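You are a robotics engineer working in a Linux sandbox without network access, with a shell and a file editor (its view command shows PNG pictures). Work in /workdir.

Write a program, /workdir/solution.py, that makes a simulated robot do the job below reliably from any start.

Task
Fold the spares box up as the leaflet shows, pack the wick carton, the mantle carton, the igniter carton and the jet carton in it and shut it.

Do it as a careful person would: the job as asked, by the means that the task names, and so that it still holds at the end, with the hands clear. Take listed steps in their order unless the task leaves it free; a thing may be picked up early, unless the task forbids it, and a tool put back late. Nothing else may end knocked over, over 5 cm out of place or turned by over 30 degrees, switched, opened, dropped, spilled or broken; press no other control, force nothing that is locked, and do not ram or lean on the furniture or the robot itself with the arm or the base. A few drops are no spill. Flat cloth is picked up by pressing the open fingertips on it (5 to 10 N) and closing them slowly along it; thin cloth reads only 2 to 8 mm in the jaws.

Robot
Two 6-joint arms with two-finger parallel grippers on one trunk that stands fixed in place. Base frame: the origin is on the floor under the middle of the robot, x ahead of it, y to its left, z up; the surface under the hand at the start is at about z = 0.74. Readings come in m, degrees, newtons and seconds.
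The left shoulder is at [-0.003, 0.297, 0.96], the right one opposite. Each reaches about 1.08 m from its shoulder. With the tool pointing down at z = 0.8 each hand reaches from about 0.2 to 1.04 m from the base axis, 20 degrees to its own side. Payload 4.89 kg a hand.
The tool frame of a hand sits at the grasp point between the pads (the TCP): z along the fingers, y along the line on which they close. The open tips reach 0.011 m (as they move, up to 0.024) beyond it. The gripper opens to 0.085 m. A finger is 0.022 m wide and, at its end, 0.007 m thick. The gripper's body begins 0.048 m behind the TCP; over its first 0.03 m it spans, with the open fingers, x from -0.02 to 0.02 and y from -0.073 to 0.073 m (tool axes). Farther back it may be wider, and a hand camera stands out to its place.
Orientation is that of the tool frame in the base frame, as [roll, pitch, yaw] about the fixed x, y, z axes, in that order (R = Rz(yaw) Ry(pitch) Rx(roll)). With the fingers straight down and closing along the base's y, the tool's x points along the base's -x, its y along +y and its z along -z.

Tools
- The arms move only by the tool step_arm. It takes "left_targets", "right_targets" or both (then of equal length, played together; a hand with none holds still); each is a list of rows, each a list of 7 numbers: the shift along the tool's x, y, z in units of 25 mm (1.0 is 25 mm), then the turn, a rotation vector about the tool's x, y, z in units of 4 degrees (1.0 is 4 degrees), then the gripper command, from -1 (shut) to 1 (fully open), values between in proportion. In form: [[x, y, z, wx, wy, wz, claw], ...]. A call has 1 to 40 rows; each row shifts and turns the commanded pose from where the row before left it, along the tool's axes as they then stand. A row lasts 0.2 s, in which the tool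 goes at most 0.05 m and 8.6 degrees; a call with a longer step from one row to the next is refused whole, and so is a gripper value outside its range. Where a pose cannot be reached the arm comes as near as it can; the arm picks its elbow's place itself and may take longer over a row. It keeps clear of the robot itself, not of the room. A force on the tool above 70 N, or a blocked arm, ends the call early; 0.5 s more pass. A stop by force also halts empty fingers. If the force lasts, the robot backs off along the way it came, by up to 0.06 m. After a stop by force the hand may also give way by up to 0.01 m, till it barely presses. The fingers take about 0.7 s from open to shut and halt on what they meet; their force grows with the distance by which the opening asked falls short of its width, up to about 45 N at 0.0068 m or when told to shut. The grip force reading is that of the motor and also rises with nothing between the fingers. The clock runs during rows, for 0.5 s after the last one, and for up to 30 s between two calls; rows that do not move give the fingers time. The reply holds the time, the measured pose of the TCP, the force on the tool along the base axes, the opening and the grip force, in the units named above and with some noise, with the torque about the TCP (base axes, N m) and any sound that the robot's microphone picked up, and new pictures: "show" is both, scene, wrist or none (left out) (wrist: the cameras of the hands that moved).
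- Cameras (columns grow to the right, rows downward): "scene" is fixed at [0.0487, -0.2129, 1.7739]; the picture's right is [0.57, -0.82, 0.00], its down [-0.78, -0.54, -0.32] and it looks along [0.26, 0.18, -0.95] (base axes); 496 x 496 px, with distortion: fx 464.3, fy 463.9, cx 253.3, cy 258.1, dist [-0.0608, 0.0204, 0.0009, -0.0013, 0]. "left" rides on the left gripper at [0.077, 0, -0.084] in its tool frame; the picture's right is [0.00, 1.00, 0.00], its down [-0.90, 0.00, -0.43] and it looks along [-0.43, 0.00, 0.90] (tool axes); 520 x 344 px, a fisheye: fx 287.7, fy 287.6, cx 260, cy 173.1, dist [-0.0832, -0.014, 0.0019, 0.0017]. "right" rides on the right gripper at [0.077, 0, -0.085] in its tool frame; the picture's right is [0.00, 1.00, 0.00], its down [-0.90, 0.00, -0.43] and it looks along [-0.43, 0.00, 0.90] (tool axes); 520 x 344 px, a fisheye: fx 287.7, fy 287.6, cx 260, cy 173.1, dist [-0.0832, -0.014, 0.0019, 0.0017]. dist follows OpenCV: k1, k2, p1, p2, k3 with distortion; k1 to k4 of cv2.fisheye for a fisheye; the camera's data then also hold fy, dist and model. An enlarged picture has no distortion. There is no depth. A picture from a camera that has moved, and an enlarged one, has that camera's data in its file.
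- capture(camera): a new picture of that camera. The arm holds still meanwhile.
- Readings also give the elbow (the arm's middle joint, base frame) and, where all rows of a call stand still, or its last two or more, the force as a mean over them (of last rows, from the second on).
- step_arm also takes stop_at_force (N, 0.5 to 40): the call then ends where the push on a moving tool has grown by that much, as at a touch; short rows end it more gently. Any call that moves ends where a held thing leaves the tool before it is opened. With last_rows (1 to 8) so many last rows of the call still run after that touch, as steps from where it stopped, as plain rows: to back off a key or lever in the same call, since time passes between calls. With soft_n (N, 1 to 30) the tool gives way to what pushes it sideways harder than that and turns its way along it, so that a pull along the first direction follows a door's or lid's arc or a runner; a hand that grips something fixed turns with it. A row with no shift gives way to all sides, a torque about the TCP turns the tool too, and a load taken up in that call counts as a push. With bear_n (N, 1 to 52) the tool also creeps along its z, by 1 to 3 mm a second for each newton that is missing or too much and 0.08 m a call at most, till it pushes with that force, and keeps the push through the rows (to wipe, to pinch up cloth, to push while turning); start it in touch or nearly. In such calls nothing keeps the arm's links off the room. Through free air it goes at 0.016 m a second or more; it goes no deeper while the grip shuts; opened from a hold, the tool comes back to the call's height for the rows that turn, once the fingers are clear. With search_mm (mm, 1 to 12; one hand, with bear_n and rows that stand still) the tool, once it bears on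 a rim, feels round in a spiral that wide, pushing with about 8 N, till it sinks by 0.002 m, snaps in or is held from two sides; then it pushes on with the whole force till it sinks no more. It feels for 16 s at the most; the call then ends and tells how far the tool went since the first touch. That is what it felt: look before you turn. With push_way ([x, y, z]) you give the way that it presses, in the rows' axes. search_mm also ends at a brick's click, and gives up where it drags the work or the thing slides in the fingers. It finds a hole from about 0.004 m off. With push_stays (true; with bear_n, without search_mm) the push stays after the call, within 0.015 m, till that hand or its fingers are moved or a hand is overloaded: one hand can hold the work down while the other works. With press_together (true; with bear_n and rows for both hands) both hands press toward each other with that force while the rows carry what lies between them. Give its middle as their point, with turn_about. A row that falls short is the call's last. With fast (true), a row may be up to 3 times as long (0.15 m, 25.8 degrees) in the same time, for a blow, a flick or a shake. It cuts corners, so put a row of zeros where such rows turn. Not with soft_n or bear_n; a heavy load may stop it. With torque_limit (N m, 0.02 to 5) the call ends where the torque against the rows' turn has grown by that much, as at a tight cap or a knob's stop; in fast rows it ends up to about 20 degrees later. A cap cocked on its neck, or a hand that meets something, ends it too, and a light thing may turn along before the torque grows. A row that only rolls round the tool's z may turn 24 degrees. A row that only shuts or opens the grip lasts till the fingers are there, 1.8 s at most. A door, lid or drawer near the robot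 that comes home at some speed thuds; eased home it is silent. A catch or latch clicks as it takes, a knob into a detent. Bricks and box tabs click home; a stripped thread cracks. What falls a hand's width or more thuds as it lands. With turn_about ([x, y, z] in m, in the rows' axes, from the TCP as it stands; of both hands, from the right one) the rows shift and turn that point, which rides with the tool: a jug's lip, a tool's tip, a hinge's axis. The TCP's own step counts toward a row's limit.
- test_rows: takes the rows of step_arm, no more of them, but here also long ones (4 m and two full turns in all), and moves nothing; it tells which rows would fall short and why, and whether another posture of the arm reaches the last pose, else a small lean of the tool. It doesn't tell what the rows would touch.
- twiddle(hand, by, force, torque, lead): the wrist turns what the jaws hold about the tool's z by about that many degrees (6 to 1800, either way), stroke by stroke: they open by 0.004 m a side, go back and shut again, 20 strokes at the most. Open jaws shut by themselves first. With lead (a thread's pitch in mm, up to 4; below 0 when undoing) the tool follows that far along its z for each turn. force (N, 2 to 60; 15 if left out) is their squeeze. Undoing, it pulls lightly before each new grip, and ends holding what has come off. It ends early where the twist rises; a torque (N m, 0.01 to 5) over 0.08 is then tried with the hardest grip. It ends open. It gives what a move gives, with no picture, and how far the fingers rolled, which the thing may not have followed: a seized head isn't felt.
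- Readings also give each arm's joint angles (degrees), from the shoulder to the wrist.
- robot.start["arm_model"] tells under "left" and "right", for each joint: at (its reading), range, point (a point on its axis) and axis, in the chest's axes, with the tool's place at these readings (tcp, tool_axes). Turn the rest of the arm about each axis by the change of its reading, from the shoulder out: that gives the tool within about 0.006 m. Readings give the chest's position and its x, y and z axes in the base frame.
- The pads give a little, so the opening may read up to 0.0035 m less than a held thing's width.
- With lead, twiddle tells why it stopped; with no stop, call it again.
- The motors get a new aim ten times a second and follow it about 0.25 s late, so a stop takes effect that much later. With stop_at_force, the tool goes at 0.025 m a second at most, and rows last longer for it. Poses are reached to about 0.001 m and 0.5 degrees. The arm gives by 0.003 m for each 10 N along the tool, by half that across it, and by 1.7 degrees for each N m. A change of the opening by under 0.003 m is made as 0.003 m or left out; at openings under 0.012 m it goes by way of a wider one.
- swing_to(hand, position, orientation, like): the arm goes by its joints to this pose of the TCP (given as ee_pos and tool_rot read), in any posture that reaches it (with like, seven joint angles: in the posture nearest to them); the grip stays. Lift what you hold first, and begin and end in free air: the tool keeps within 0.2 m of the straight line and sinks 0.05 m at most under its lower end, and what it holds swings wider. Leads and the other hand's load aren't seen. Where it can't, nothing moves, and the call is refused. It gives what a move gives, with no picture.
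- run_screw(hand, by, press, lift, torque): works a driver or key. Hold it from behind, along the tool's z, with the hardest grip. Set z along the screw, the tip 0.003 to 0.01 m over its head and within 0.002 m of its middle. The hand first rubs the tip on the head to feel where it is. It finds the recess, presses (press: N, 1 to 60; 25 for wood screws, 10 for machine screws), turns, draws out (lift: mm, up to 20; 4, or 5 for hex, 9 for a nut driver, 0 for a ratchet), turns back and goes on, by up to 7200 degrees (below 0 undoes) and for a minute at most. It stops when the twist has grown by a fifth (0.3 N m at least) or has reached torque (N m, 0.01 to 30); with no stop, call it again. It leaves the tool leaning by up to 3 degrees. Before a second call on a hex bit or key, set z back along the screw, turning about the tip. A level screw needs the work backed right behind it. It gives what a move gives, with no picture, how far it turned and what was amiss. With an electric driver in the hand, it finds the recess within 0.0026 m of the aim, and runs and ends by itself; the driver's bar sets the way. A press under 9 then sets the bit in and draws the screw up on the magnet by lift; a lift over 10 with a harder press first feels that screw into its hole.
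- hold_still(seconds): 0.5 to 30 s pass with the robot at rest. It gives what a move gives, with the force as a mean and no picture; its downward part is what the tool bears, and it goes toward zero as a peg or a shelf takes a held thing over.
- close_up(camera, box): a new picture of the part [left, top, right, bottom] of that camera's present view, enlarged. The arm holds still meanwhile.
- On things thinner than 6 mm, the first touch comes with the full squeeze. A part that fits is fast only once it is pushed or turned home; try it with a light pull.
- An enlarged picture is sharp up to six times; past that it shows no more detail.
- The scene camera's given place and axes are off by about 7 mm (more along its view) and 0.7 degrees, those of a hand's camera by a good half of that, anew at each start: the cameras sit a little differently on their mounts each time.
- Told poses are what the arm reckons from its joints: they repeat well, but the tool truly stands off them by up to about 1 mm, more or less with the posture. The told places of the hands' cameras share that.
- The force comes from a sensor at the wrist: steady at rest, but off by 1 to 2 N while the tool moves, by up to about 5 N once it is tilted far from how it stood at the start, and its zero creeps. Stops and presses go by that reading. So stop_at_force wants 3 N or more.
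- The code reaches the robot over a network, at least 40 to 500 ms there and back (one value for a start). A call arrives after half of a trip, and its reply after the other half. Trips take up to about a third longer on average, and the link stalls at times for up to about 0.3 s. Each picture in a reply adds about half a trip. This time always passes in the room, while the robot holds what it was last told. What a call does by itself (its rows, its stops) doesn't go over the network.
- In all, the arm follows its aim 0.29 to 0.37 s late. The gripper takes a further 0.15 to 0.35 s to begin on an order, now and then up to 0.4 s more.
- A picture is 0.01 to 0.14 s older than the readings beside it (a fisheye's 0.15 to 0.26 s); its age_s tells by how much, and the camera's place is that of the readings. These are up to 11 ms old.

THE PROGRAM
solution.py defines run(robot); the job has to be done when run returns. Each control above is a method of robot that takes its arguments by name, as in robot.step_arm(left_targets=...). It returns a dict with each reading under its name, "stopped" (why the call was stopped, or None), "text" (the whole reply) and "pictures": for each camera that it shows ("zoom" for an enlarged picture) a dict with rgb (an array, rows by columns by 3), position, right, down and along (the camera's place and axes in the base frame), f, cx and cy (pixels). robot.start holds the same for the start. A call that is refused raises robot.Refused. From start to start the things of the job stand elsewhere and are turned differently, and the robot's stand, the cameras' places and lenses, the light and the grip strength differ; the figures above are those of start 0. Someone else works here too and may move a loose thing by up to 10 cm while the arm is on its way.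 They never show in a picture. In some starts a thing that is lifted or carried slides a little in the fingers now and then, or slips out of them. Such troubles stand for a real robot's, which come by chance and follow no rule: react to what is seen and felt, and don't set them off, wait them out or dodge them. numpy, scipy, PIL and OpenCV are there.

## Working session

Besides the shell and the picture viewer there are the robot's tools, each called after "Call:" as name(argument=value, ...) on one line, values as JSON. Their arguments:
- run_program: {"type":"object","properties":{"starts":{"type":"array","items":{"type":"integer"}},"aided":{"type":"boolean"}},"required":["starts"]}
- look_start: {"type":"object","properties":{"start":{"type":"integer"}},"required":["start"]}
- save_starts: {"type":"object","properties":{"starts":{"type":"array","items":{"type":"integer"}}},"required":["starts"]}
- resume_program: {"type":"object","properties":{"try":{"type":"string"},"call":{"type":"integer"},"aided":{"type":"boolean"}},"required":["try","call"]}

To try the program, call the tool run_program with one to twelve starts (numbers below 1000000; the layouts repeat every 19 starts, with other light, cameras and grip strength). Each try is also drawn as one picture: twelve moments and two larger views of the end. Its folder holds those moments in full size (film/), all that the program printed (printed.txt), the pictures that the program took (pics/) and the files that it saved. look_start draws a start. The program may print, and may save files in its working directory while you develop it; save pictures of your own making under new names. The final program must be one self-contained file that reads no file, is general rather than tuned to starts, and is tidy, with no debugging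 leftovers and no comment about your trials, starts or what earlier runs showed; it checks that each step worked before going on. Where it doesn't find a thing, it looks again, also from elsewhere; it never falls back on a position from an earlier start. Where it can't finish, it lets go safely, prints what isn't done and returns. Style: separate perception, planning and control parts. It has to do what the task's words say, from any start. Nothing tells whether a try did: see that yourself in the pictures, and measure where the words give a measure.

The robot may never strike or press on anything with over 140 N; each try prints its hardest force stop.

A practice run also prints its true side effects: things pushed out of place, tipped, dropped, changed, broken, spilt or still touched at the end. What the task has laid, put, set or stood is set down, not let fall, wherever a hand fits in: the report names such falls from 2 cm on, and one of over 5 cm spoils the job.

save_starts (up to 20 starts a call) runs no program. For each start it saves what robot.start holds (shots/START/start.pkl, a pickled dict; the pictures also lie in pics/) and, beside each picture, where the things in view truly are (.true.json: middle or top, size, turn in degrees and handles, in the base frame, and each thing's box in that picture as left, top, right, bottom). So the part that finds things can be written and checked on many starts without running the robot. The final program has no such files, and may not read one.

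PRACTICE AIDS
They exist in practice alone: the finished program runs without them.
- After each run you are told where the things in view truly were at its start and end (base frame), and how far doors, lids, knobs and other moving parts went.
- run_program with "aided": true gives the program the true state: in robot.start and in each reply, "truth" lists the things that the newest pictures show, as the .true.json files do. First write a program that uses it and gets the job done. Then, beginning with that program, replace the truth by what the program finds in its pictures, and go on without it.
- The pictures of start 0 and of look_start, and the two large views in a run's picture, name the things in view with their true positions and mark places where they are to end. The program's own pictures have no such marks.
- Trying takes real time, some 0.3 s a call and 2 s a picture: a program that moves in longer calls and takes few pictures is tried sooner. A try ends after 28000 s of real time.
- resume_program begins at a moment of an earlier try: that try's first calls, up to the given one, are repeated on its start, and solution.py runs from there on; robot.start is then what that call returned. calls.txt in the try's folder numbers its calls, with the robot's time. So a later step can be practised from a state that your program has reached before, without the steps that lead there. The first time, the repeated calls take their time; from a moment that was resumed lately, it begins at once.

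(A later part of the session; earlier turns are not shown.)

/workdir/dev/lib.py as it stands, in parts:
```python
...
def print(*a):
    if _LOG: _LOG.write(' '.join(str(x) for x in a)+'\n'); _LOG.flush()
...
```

```bash
cd /workdir; for s in 042_start11 042_start14; do echo $s; awk '/=== shut/,0' runs/$s/log.txt | tail -n +14 | sed 's/RS=.*IW=..//' | cut -c1-170; done
```

```text
042_start11
#307 view.travel:37 R[3] p=(14.6,98.6,298.4) F=(-0.1,-0.1,-0.1) g=85.2/0 
     TRUE (0.3536,0.1759,5.6)  BW=29 LID=-1 FL=101 LW=51 RW=52 moved (0.0,0.0) 
#309 shut.travel:37 R[10] p=(-36.3,-93.6,122.8) F=(0.2,0.4,-0.2) g=30.0/0 
       seen (0.3537,0.1760,5.6)  BW=29 LID=-1 FL=101 LW=51 RW=52
#310 shut.approach:95 R[5] p=(-35.6,-93.1,48.3) F=(0.4,-0.3,-0.2) g=30.0/0 
       seen (0.3538,0.1759,5.6)  BW=29 LID=-1 FL=101 LW=51 RW=52
#311 shut.grip:90 R[5] p=(-35.6,-93.1,48.2) F=(0.5,-0.6,-0.5) g=9.6/29 
       seen (0.3538,0.1766,5.3)  BW=29 LID=-1 FL=101 LW=51 RW=52
#312 shut.travel:37 L[15] p=(88.7,356.6,161.9) F=(-0.3,0.8,-0.3) g=72.4/0 
       seen (0.3538,0.1766,5.4)  BW=29 LID=-2 FL=101 LW=51 RW=52
#313 shut:274 L[7] p=(86.5,337.8,61.4) F=(-0.3,1.3,-0.7) g=72.4/0 
       seen (0.3541,0.1766,5.4)  BW=29 LID=-2 FL=101 LW=51 RW=52
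#314 shut:275 L[40] p=(86.7,70.3,200.3) F=(-0.5,1.8,0.1) g=72.8/0 
       seen (0.3556,0.1393,1.8)  BW=29 LID=12 FL=101 LW=51 RW=52
#315 shut:275 L[13] p=(86.9,14.4,176.7) F=(-0.6,1.8,-0.1) g=72.8/0 
       seen (0.3575,0.1238,2.5)  BW=29 LID=33 FL=101 LW=50 RW=52
#316 shut:276 L[12] p=(86.9,-18.3,183.2) F=(-0.3,1.1,0.5) g=72.8/1 
       seen (0.3574,0.1242,2.7)  BW=29 LID=36 FL=101 LW=50 RW=52
#317 shut.grip:90 R[5] p=(-35.7,-93.4,48.0) F=(0.6,-0.2,-0.5) g=19.6/0 
       seen (0.3540,0.1757,5.2)  BW=90 LID=36 FL=101 LW=50 RW=52
#318 shut:280 R[12] p=(-146.1,-160.3,222.0) F=(0.5,0.1,-0.3) g=19.6/0 
       seen (0.3540,0.1761,5.3)  BW=91 LID=36 FL=101 LW=50 RW=52
#319 shut.travel:37 R[8] p=(-153.6,-15.0,206.7) F=(0.2,-0.5,0.3) g=0.0/24 
       seen (0.3540,0.1762,5.3)  BW=91 LID=36 FL=101 LW=50 RW=52
#320 shut:282 R[7] p=(-125.6,-15.8,167.0) F=(0.4,0.3,-0.6) g=0.0/23 
       seen (0.3540,0.1762,5.3)  BW=91 LID=36 FL=101 LW=50 RW=52
#321 shut:286 L[17] p=(60.0,-18.4,183.7) F=(9.9,1.8,0.4) g=75.7/6 R[17] p=(-100.2,-14.5,166.8) F=(-10.7,-1.0,-0.6) g=0.0/23 
       seen (0.3510,0.1802,3.6)  BW=90 LID=36 FL=101 LW=96 RW=96
#322 shut:286 L[17] p=(60.5,-51.7,139.2) F=(3.9,1.4,0.8) g=72.4/3 R[17] p=(-100.4,-45.9,122.7) F=(-5.1,-0.8,-0.4) g=0.0/24 stopped in row 15 (left hand): the held thing l
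       seen (0.3535,0.1848,0.8)  BW=91 LID=56 FL=101 LW=96 RW=92
#323 shut:286 L[4] p=(60.4,-52.1,138.0) F=(7.3,2.3,0.8) g=73.2/5 R[4] p=(-97.4,-46.8,123.2) F=(-7.7,-0.5,-0.2) g=0.0/24 
       seen (0.3552,0.1852,0.9)  BW=91 LID=57 FL=101 LW=96 RW=100
#324 shut:286 L[10] p=(86.2,-52.1,137.2) F=(-0.7,1.0,0.1) g=71.6/0 R[10] p=(-124.0,-46.5,123.4) F=(0.5,-0.1,0.0) g=0.0/24 
       seen (0.3580,0.1843,2.3)  BW=91 LID=56 FL=101 LW=86 RW=87
#325 shut:288 R[5] p=(-162.2,-46.5,173.9) F=(0.5,0.0,-0.4) g=0.0/23 
       seen (0.3580,0.1843,2.3)  BW=91 LID=56 FL=101 LW=86 RW=87
#326 shut.park:45 R[24] p=(67.8,-605.6,320.0) F=(0.0,0.3,-0.3) g=0.0/23 
       seen (0.3579,0.1843,2.3)  BW=91 LID=56 FL=101 LW=86 RW=86
#327 shut:290 L[12] p=(87.1,-59.5,31.4) F=(-0.2,1.9,2.6) g=73.2/0 stopped in row 10 (left hand): the force on the tool changed by as muc
       seen (0.3564,0.1954,4.0)  BW=90 LID=92 FL=101 LW=87 RW=87
#329 shut.lift_off:118 L[7] p=(84.7,-59.1,110.7) F=(0.0,0.8,-0.9) g=72.4/0 
       seen (0.3564,0.1949,3.8)  BW=90 LID=92 FL=101 LW=87 RW=87
#330 look.park:45 L[17] p=(196.8,306.9,318.4) F=(0.3,-0.7,0.6) g=0.0/24 
#331 view.travel:37 R[26] p=(20.4,-0.0,254.2) F=(0.1,-0.6,-0.6) g=84.8/0 
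     TRUE (0.3564,0.1951,3.8)  BW=91 LID=92 FL=101 LW=87 RW=87 moved (4.6,18.8) 
#333 steps.park:45 R[26] p=(86.0,-621.7,318.7) F=(0.3,0.4,-0.2) g=0.0/21 
=== end (call 333, clock 920, real 1274)
042_start14
#307 view.travel:37 R[3] p=(-51.6,93.0,294.3) F=(0.4,-0.8,-0.6) g=85.1/0 
     TRUE (0.4377,0.3226,27.1)  BW=28 LID=-1 FL=101 LW=52 RW=52 moved (0.0,0.0) 
#309 shut.travel:37 R[9] p=(-36.4,-92.3,121.0) F=(0.6,-0.5,-0.1) g=30.0/0 
       seen (0.4378,0.3226,27.0)  BW=28 LID=-1 FL=101 LW=52 RW=52
#310 shut.approach:95 R[5] p=(-35.5,-92.9,48.5) F=(0.4,-0.8,-0.1) g=30.0/0 
       seen (0.4379,0.3226,27.0)  BW=28 LID=-1 FL=101 LW=52 RW=52
#311 shut.grip:90 R[5] p=(-35.1,-93.3,48.7) F=(-0.2,-1.3,-0.1) g=9.5/38 
       seen (0.4378,0.3229,27.0)  BW=28 LID=-1 FL=101 LW=52 RW=52
#312 shut.travel:37 L[12] p=(87.9,358.6,161.8) F=(0.9,0.4,-0.6) g=73.0/0 
       seen (0.4377,0.3231,27.1)  BW=28 LID=-2 FL=101 LW=52 RW=52
#313 shut:274 L[7] p=(88.1,337.3,61.2) F=(0.5,1.3,-0.6) g=73.0/0 
       seen (0.4374,0.3227,27.1)  BW=28 LID=-2 FL=101 LW=52 RW=52
#314 shut:275 L[40] p=(87.4,69.6,201.0) F=(0.6,2.0,-0.6) g=73.0/0 
       seen (0.4530,0.2886,23.6)  BW=28 LID=13 FL=101 LW=52 RW=52
#315 shut:275 L[13] p=(87.5,13.9,177.3) F=(0.5,2.1,-0.3) g=73.0/0 
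       seen (0.4604,0.2751,24.5)  BW=28 LID=33 FL=101 LW=52 RW=52
#316 shut:276 L[12] p=(87.4,-19.0,183.7) F=(1.0,1.2,0.7) g=73.0/0 
       seen (0.4601,0.2753,24.4)  BW=28 LID=36 FL=101 LW=52 RW=52
#317 shut.grip:90 R[5] p=(-35.1,-93.2,48.6) F=(0.2,-0.5,0.2) g=20.5/0 
       seen (0.4377,0.3221,27.0)  BW=90 LID=36 FL=101 LW=52 RW=52
#318 shut:280 R[12] p=(-145.4,-159.9,221.4) F=(-0.2,-0.7,-0.4) g=20.5/0 
       seen (0.4375,0.3226,27.0)  BW=91 LID=36 FL=101 LW=52 RW=52
#319 shut.travel:37 R[8] p=(-153.6,-15.3,206.7) F=(0.1,-0.4,0.2) g=0.0/31 
       seen (0.4376,0.3226,27.0)  BW=91 LID=36 FL=101 LW=52 RW=52
#320 shut:282 R[7] p=(-125.0,-15.5,167.2) F=(0.3,-0.2,0.1) g=0.0/30 
       seen (0.4376,0.3226,27.0)  BW=91 LID=36 FL=101 LW=52 RW=52
#321 shut:286 L[17] p=(60.5,-18.8,184.5) F=(8.5,4.6,2.7) g=75.2/7 R[17] p=(-98.9,-15.1,165.9) F=(-8.5,-5.0,-0.8) g=0.0/31 
       seen (0.4350,0.3265,26.5)  BW=90 LID=36 FL=101 LW=96 RW=95
#322 shut:286 L[17] p=(59.2,-54.1,138.7) F=(7.3,2.6,4.0) g=74.1/5 R[17] p=(-98.1,-46.6,120.9) F=(-6.8,-2.7,-0.9) g=0.0/31 
       seen (0.4343,0.3339,24.8)  BW=88 LID=59 FL=101 LW=94 RW=100
#323 shut:286 L[10] p=(72.4,-53.9,136.8) F=(0.6,0.8,-0.5) g=71.4/0 R[10] p=(-110.9,-46.9,122.1) F=(0.5,-0.1,0.3) g=0.0/31 stopped in row 5 (left hand): the held thing lef
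       seen (0.4330,0.3354,24.9)  BW=88 LID=59 FL=101 LW=87 RW=87
#324 shut:286 L[6] p=(87.4,-53.1,137.2) F=(0.5,1.0,-0.9) g=71.4/0 R[6] p=(-125.5,-47.2,122.6) F=(0.3,0.3,-0.3) g=0.0/30 
       seen (0.4346,0.3366,25.6)  BW=88 LID=59 FL=101 LW=86 RW=86
#325 shut:288 R[5] p=(-164.1,-47.7,172.5) F=(0.6,0.1,-0.2) g=0.0/30 
       seen (0.4346,0.3365,25.7)  BW=88 LID=58 FL=101 LW=86 RW=86
#326 shut.park:45 R[28] p=(-301.2,-680.5,319.2) F=(0.6,0.1,0.3) g=0.0/31 
       seen (0.4346,0.3366,25.7)  BW=88 LID=58 FL=101 LW=86 RW=86
#327 shut:290 L[12] p=(87.9,-60.4,37.2) F=(-0.5,-0.1,3.9) g=72.6/3 stopped in row 10 (left hand): the force on the tool changed by as muc
       seen (0.4221,0.3558,27.9)  BW=91 LID=89 FL=101 LW=87 RW=87
#329 shut.lift_off:118 L[7] p=(86.7,-60.7,116.4) F=(0.8,0.4,-1.1) g=71.4/0 
       seen (0.4221,0.3558,28.0)  BW=91 LID=89 FL=101 LW=87 RW=87
#330 look.park:45 L[12] p=(154.2,120.3,320.3) F=(0.4,-0.5,-0.8) g=0.0/30 
#331 view.travel:37 R[30] p=(20.6,-80.9,255.0) F=(0.8,0.1,-0.1) g=84.7/0 
     TRUE (0.4221,0.3558,28.0)  BW=91 LID=89 FL=101 LW=87 RW=87 moved (1.2,36.7) 
#333 steps.park:45 R[30] p=(-314.4,-711.3,319.0) F=(0.2,0.2,0.2) g=0.0/29 
=== end (call 333, clock 1008, real 1467)
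```

```bash
cd /workdir; cat > dev/vw.py <<'E'
"""Loads saved views."""
import pickle,glob,sys,cv2,numpy as np
sys.path[:0]=['/workdir/src','/workdir/dev']
def load(f):
    d=pickle.load(open(f,'rb')); d['picture']['rgb']=cv2.imdecode(d['picture']['rgb'],cv2.IMREAD_COLOR); d['file']=f; d['n']=int(f[-8:-4]); return d
def views(run): return [load(f) for f in sorted(glob.glob(f'/workdir/runs/{run}/views/*.pkl'))]
def sheet(ims,cols,name='v/m.png',scale=1,labels=None):
    ims=[cv2.resize(i,None,fx=scale,fy=scale,interpolation=cv2.INTER_AREA if scale<1 else cv2.INTER_CUBIC) if scale!=1 else i.copy() for i in ims]
    ims=[np.dstack([i]*3) if i.ndim==2 else i for i in ims]
    for i,l in zip(ims,labels or []): cv2.putText(i,str(l),(3,14),0,.45,(0,255,0),1)
    while len(ims)%cols: ims.append(np.zeros_like(ims[0]))
    cv2.imwrite('/workdir/'+name,np.vstack([np.hstack(ims[i:i+cols]) for i in range(0,len(ims),cols)])[...,::-1])
E
python - <<'E'
import sys; sys.path.insert(0,'dev')
from vw import *
V=views('042_start14'); print(len(V),[(v['n'],v['hand'][0],v['caller'][-3:-1]) for v in V]); print({k:v for k,v in V[0]['picture'].items() if k!='rgb'})
sheet([v['picture']['rgb'] for v in V[:20]],4,scale=.8,labels=[(v['n'],v['hand'],v['step'][-14:]) for v in V])
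E
```

```text
40 [(6, 'r', ['survey']), (8, 'r', ['survey']), (11, 'l', ['survey']), (13, 'l', ['survey']), (15, 'l', ['survey']), (17, 'l', ['survey']), (19, 'l', ['survey']), (22, 'r', ['survey']), (32, 'r', ['prepare', 'look']), (45, 'r', ['fold_side', 'look']), (50, 'r', ['slide', 'look']), (58, 'r', ['slide', 'look']), (68, 'l', ['prepare', 'look']), (82, 'l', ['fold_side', 'look']), (92, 'l', ['prepare', 'look']), (99, 'l', ['fold_ear', 'look']), (106, 'l', ['fold_ear', 'look']), (110, 'r', ['slide', 'look']), (118, 'r', ['slide', 'look']), (127, 'r', ['prepare', 'look']), (134, 'r', ['fold_ear', 'look']), (141, 'r', ['fold_ear', 'look']), (165, 'r', ['fold_front', 'look']), (170, 'r', ['slide', 'look']), (178, 'r', ['slide', 'look']), (187, 'r', ['fold_lid_panels', 'look']), (197, 'r', ['fold_lid_panels', 'look']), (208, 'l', ['fold_lid_panels', 'look']), (220, 'l', ['fold_lid_panels', 'look']), (232, 'l', ['fold_lid_panels', 'look']), (244, 'l', ['fold_lid_panels', 'look']), (256, 'r', ['fold_lid_panels', 'look']), (258, 'r', ['<lambda>', 'pack']), (268, 'r', ['<lambda>', 'pack']), (278, 'r', ['<lambda>', 'pack']), (288, 'r', ['<lambda>', 'pack']), (298, 'r', ['slide', 'look']), (306, 'r', ['slide', 'look']), (308, 'r', ['shut', 'look']), (332, 'r', ['shut', 'look'])]
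{'position': array([ 0.4086, -0.1498,  1.2186]), 'right': array([ 4.e-04,  1.e+00, -2.e-03]), 'down': array([9.628e-01, 2.000e-04, 2.705e-01]), 'along': array([ 0.2705, -0.002 , -0.9628]), 'f': 287.7, 'cx': 260.0, 'cy': 173.1, 'fy': 287.6, 'dist': array([-0.0832, -0.014 ,  0.0019,  0.0017]), 'model': 'fisheye', 'age_s': 0.223}
```

View /workdir/v/m.png

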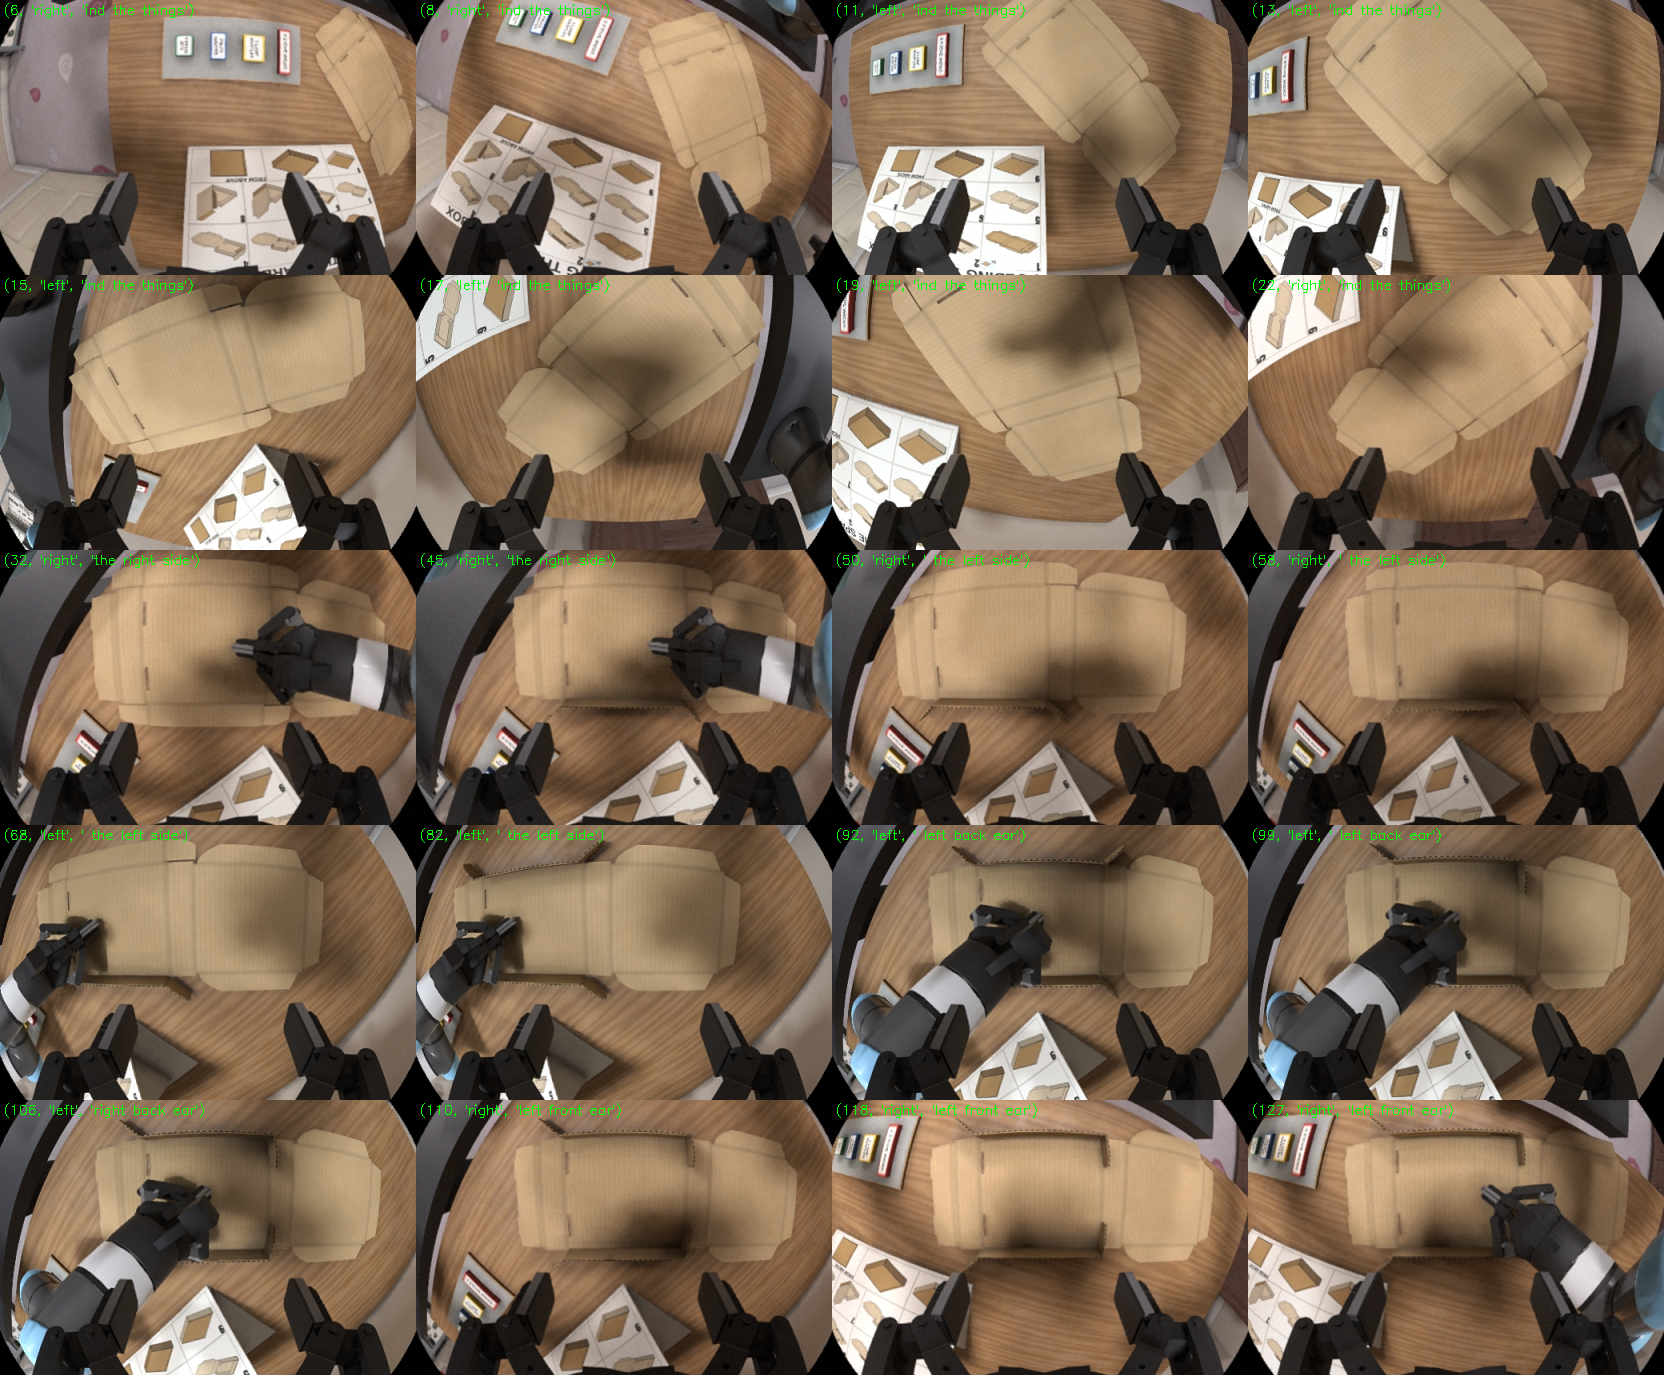

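```bash
cd /workdir; python - <<'E'
import sys; sys.path.insert(0,'dev')
from vw import *
V=views('042_start14')[20:]
sheet([v['picture']['rgb'] for v in V],4,scale=.8,labels=[(v['n'],v['hand'],v['step'][-14:]) for v in V])
E
```

```text
(no output)
```

View /workdir/v/m.png

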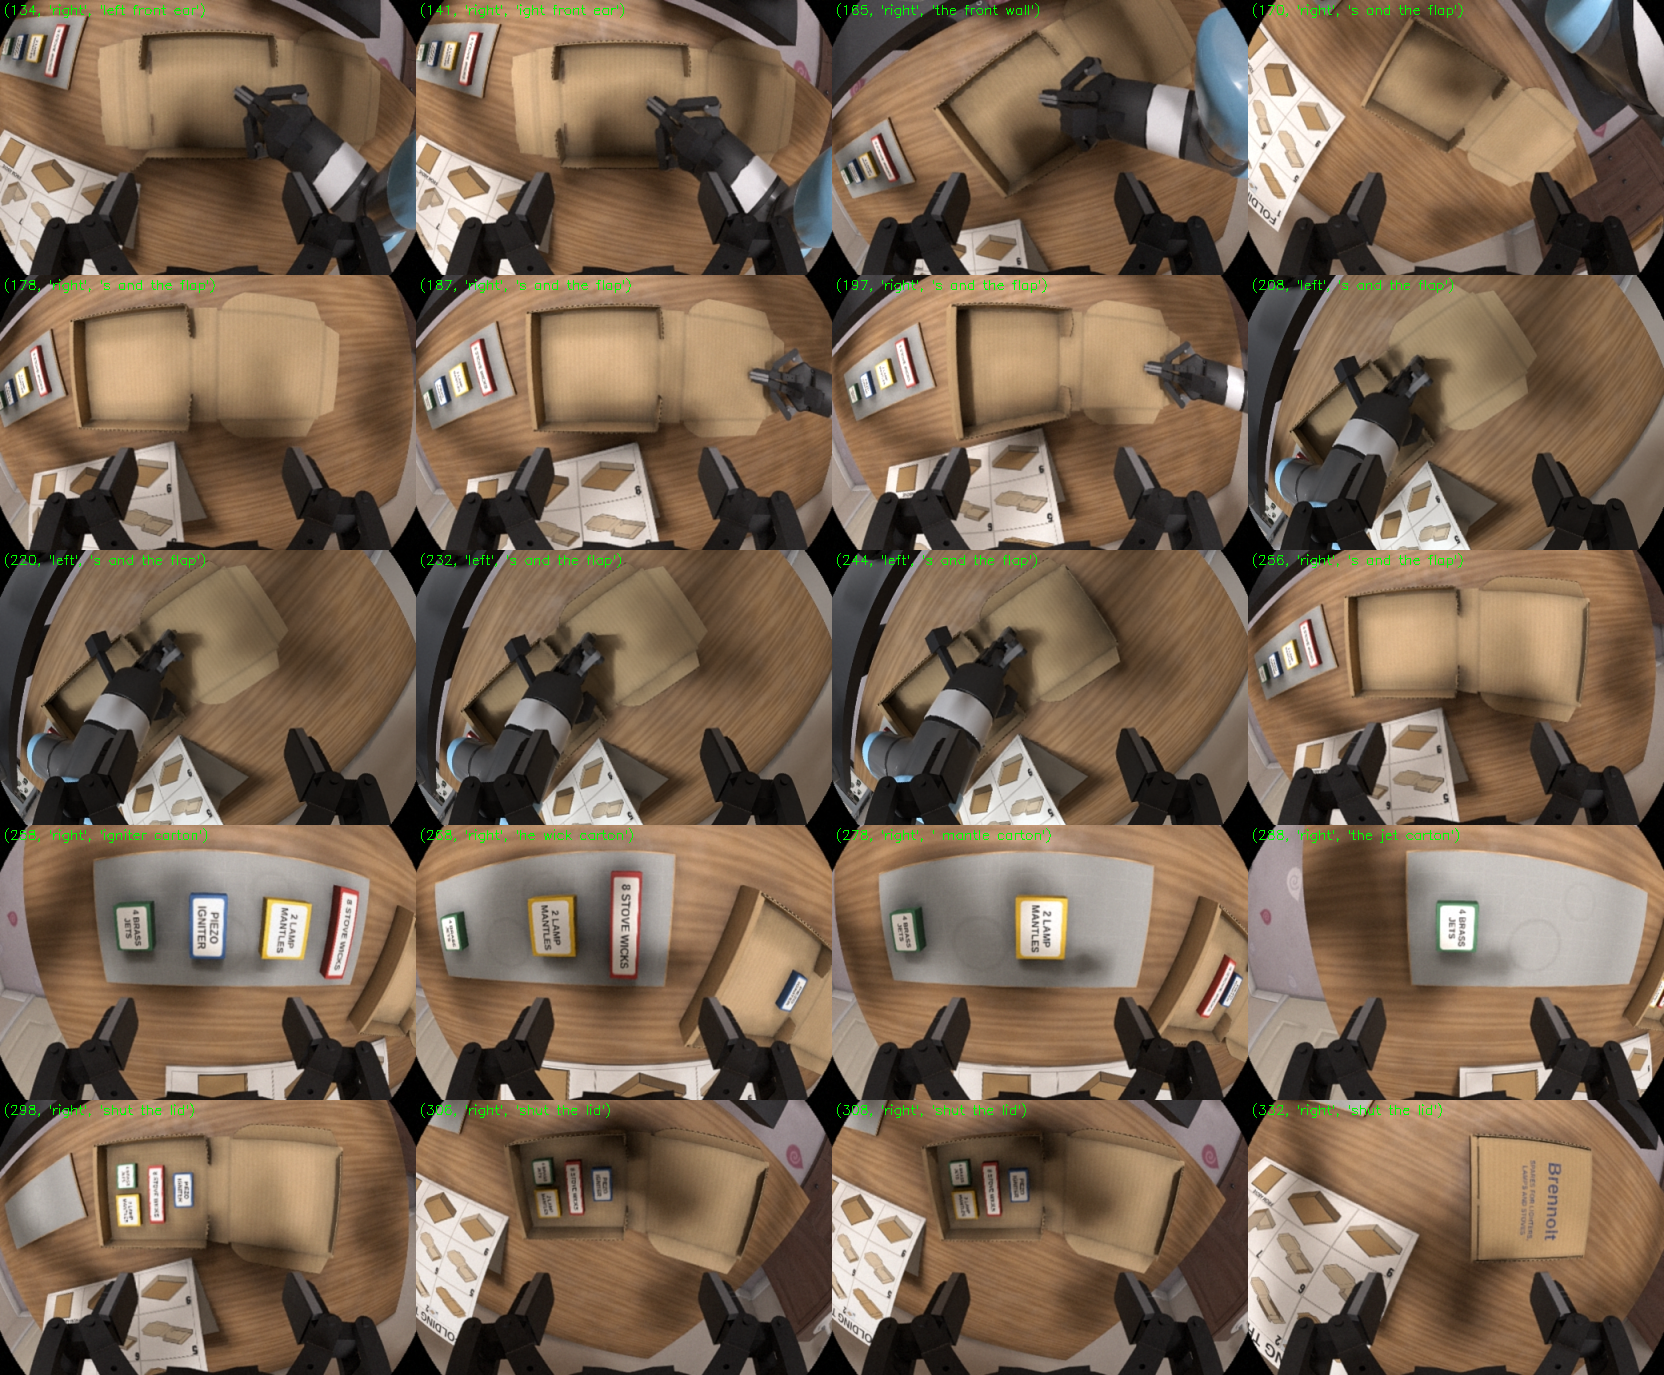

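```bash
cd /workdir; python - <<'E'
import sys; sys.path.insert(0,'dev')
from vw import *
ims=[]
for run,n in (('042_start14',99),('042_start14',232),('042_start14',306),('042_start11',22),('042_start6',96)):
    v=load(f'runs/{run}/views/{n:04d}.pkl'); im=v['picture']['rgb']; L=np.log(cv2.GaussianBlur(im.astype(np.float32),(0,0),.8)+2)
    a=L[...,1]-L[...,0]; b=L[...,2]-L[...,1]
    f=lambda x,s:np.clip(128+(x-np.median(x[60:220,100:420]))*s,0,255).astype(np.uint8)
    ims+=[im,f(a,1200),f(b,900)]
sheet(ims,3)
E
```

```text
(no output)
```

View /workdir/v/m.png

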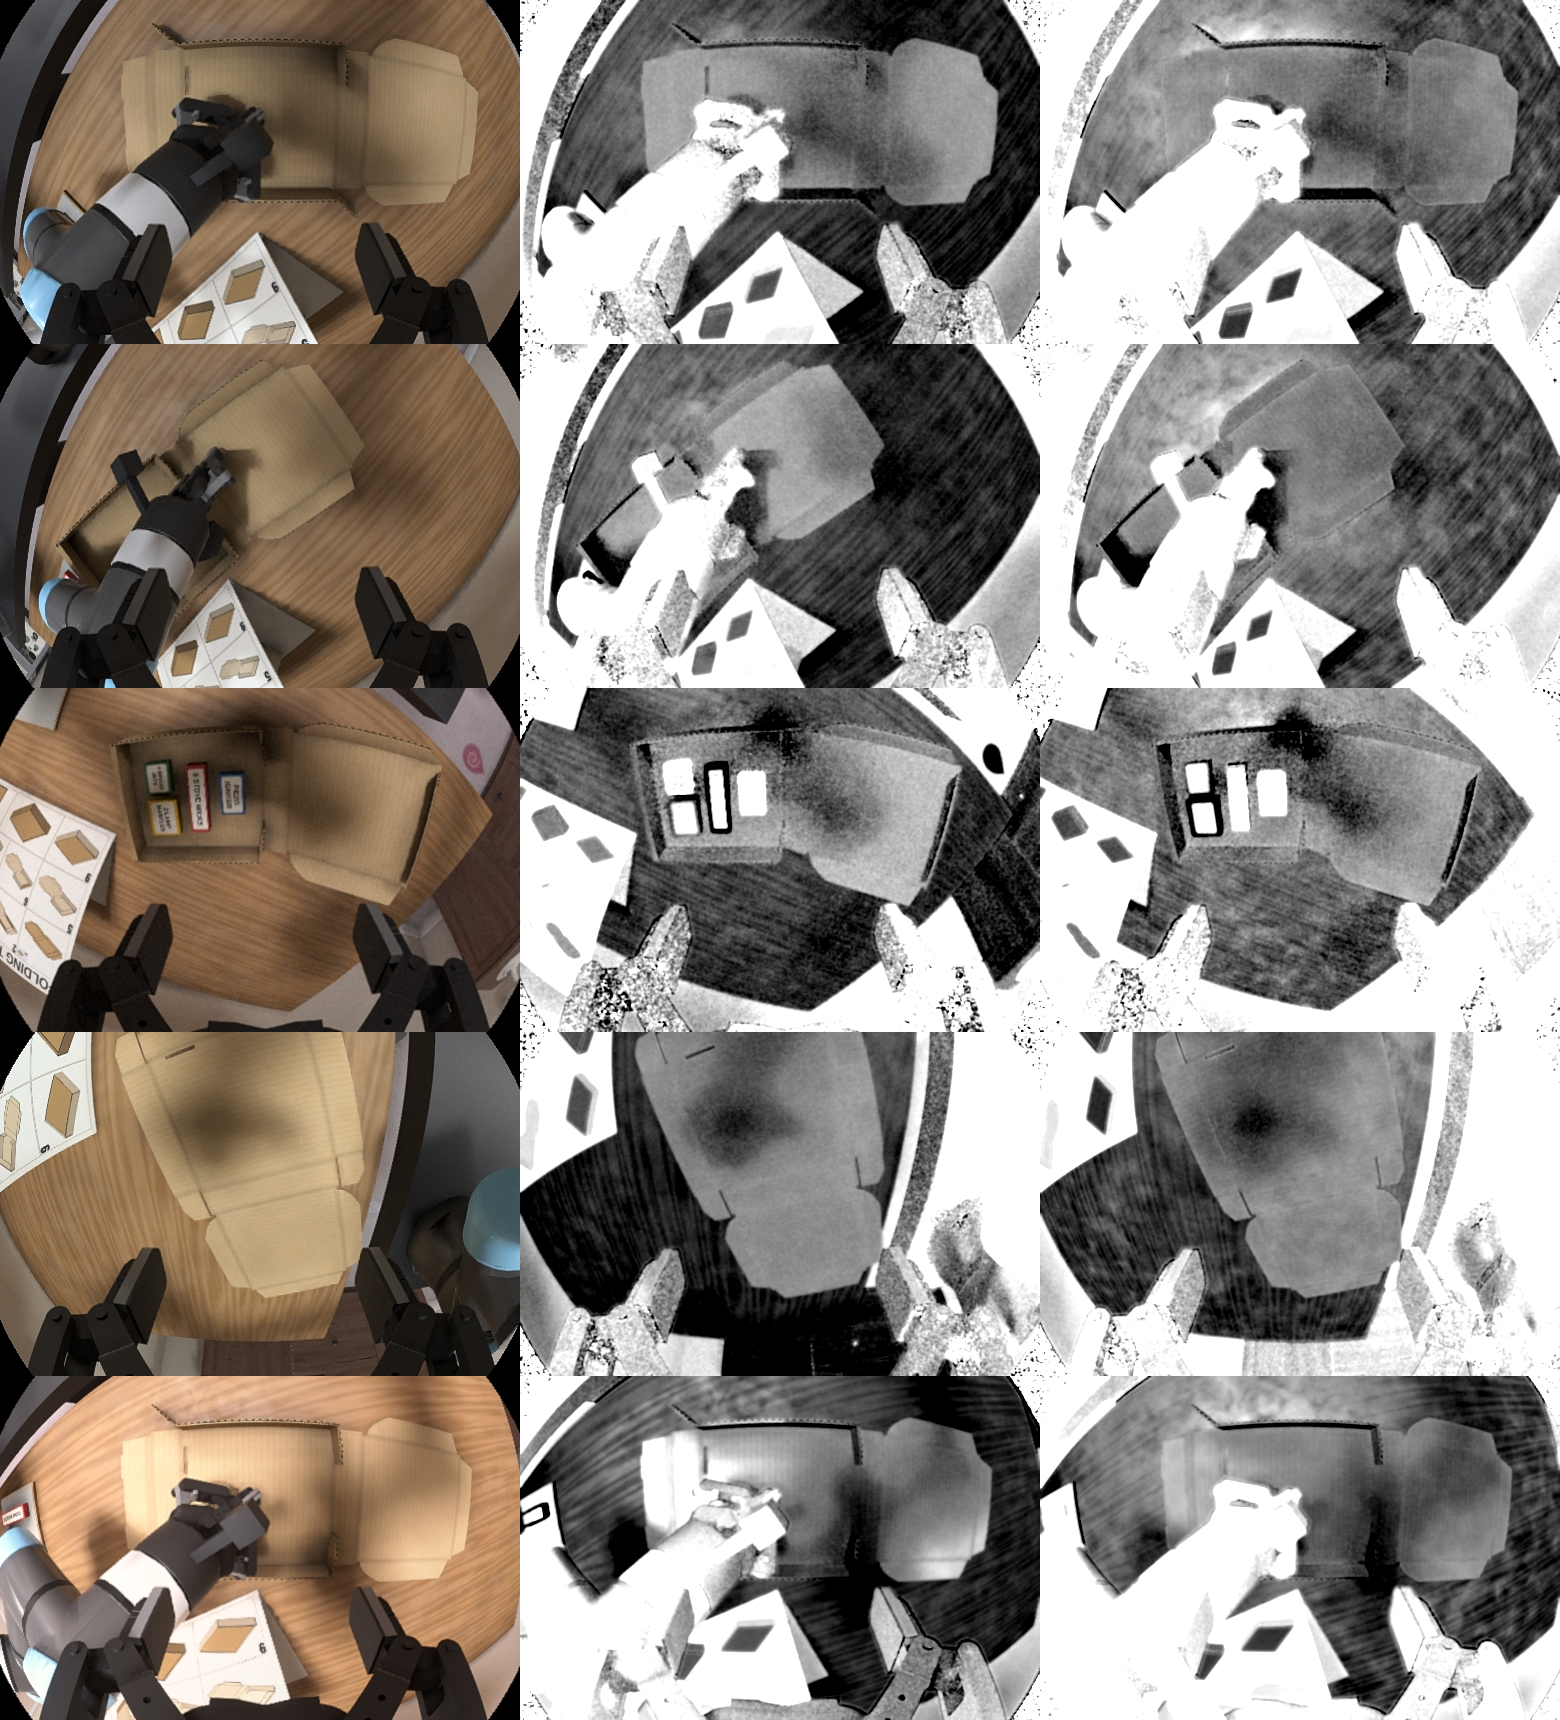

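```bash
cd /workdir; python - <<'E'
import sys; sys.path.insert(0,'dev')
from vw import *
ims=[]
for run,n,x,y in (('042_start14',99,140,10),('042_start14',306,100,20),('042_start14',306,260,30),('042_start14',178,80,30),('042_start11',244,130,20),('042_start11',332,200,30)):
    fs=sorted(glob.glob(f'runs/{run}/views/*.pkl')); f=min(fs,key=lambda f:abs(int(f[-8:-4])-n))
    im=load(f)['picture']['rgb'][y:y+180,x:x+230]; ims.append(np.clip(im*(200/np.percentile(im,97)),0,255).astype(np.uint8))
sheet(ims,2,scale=3)
E
```

```text
(no output)
```

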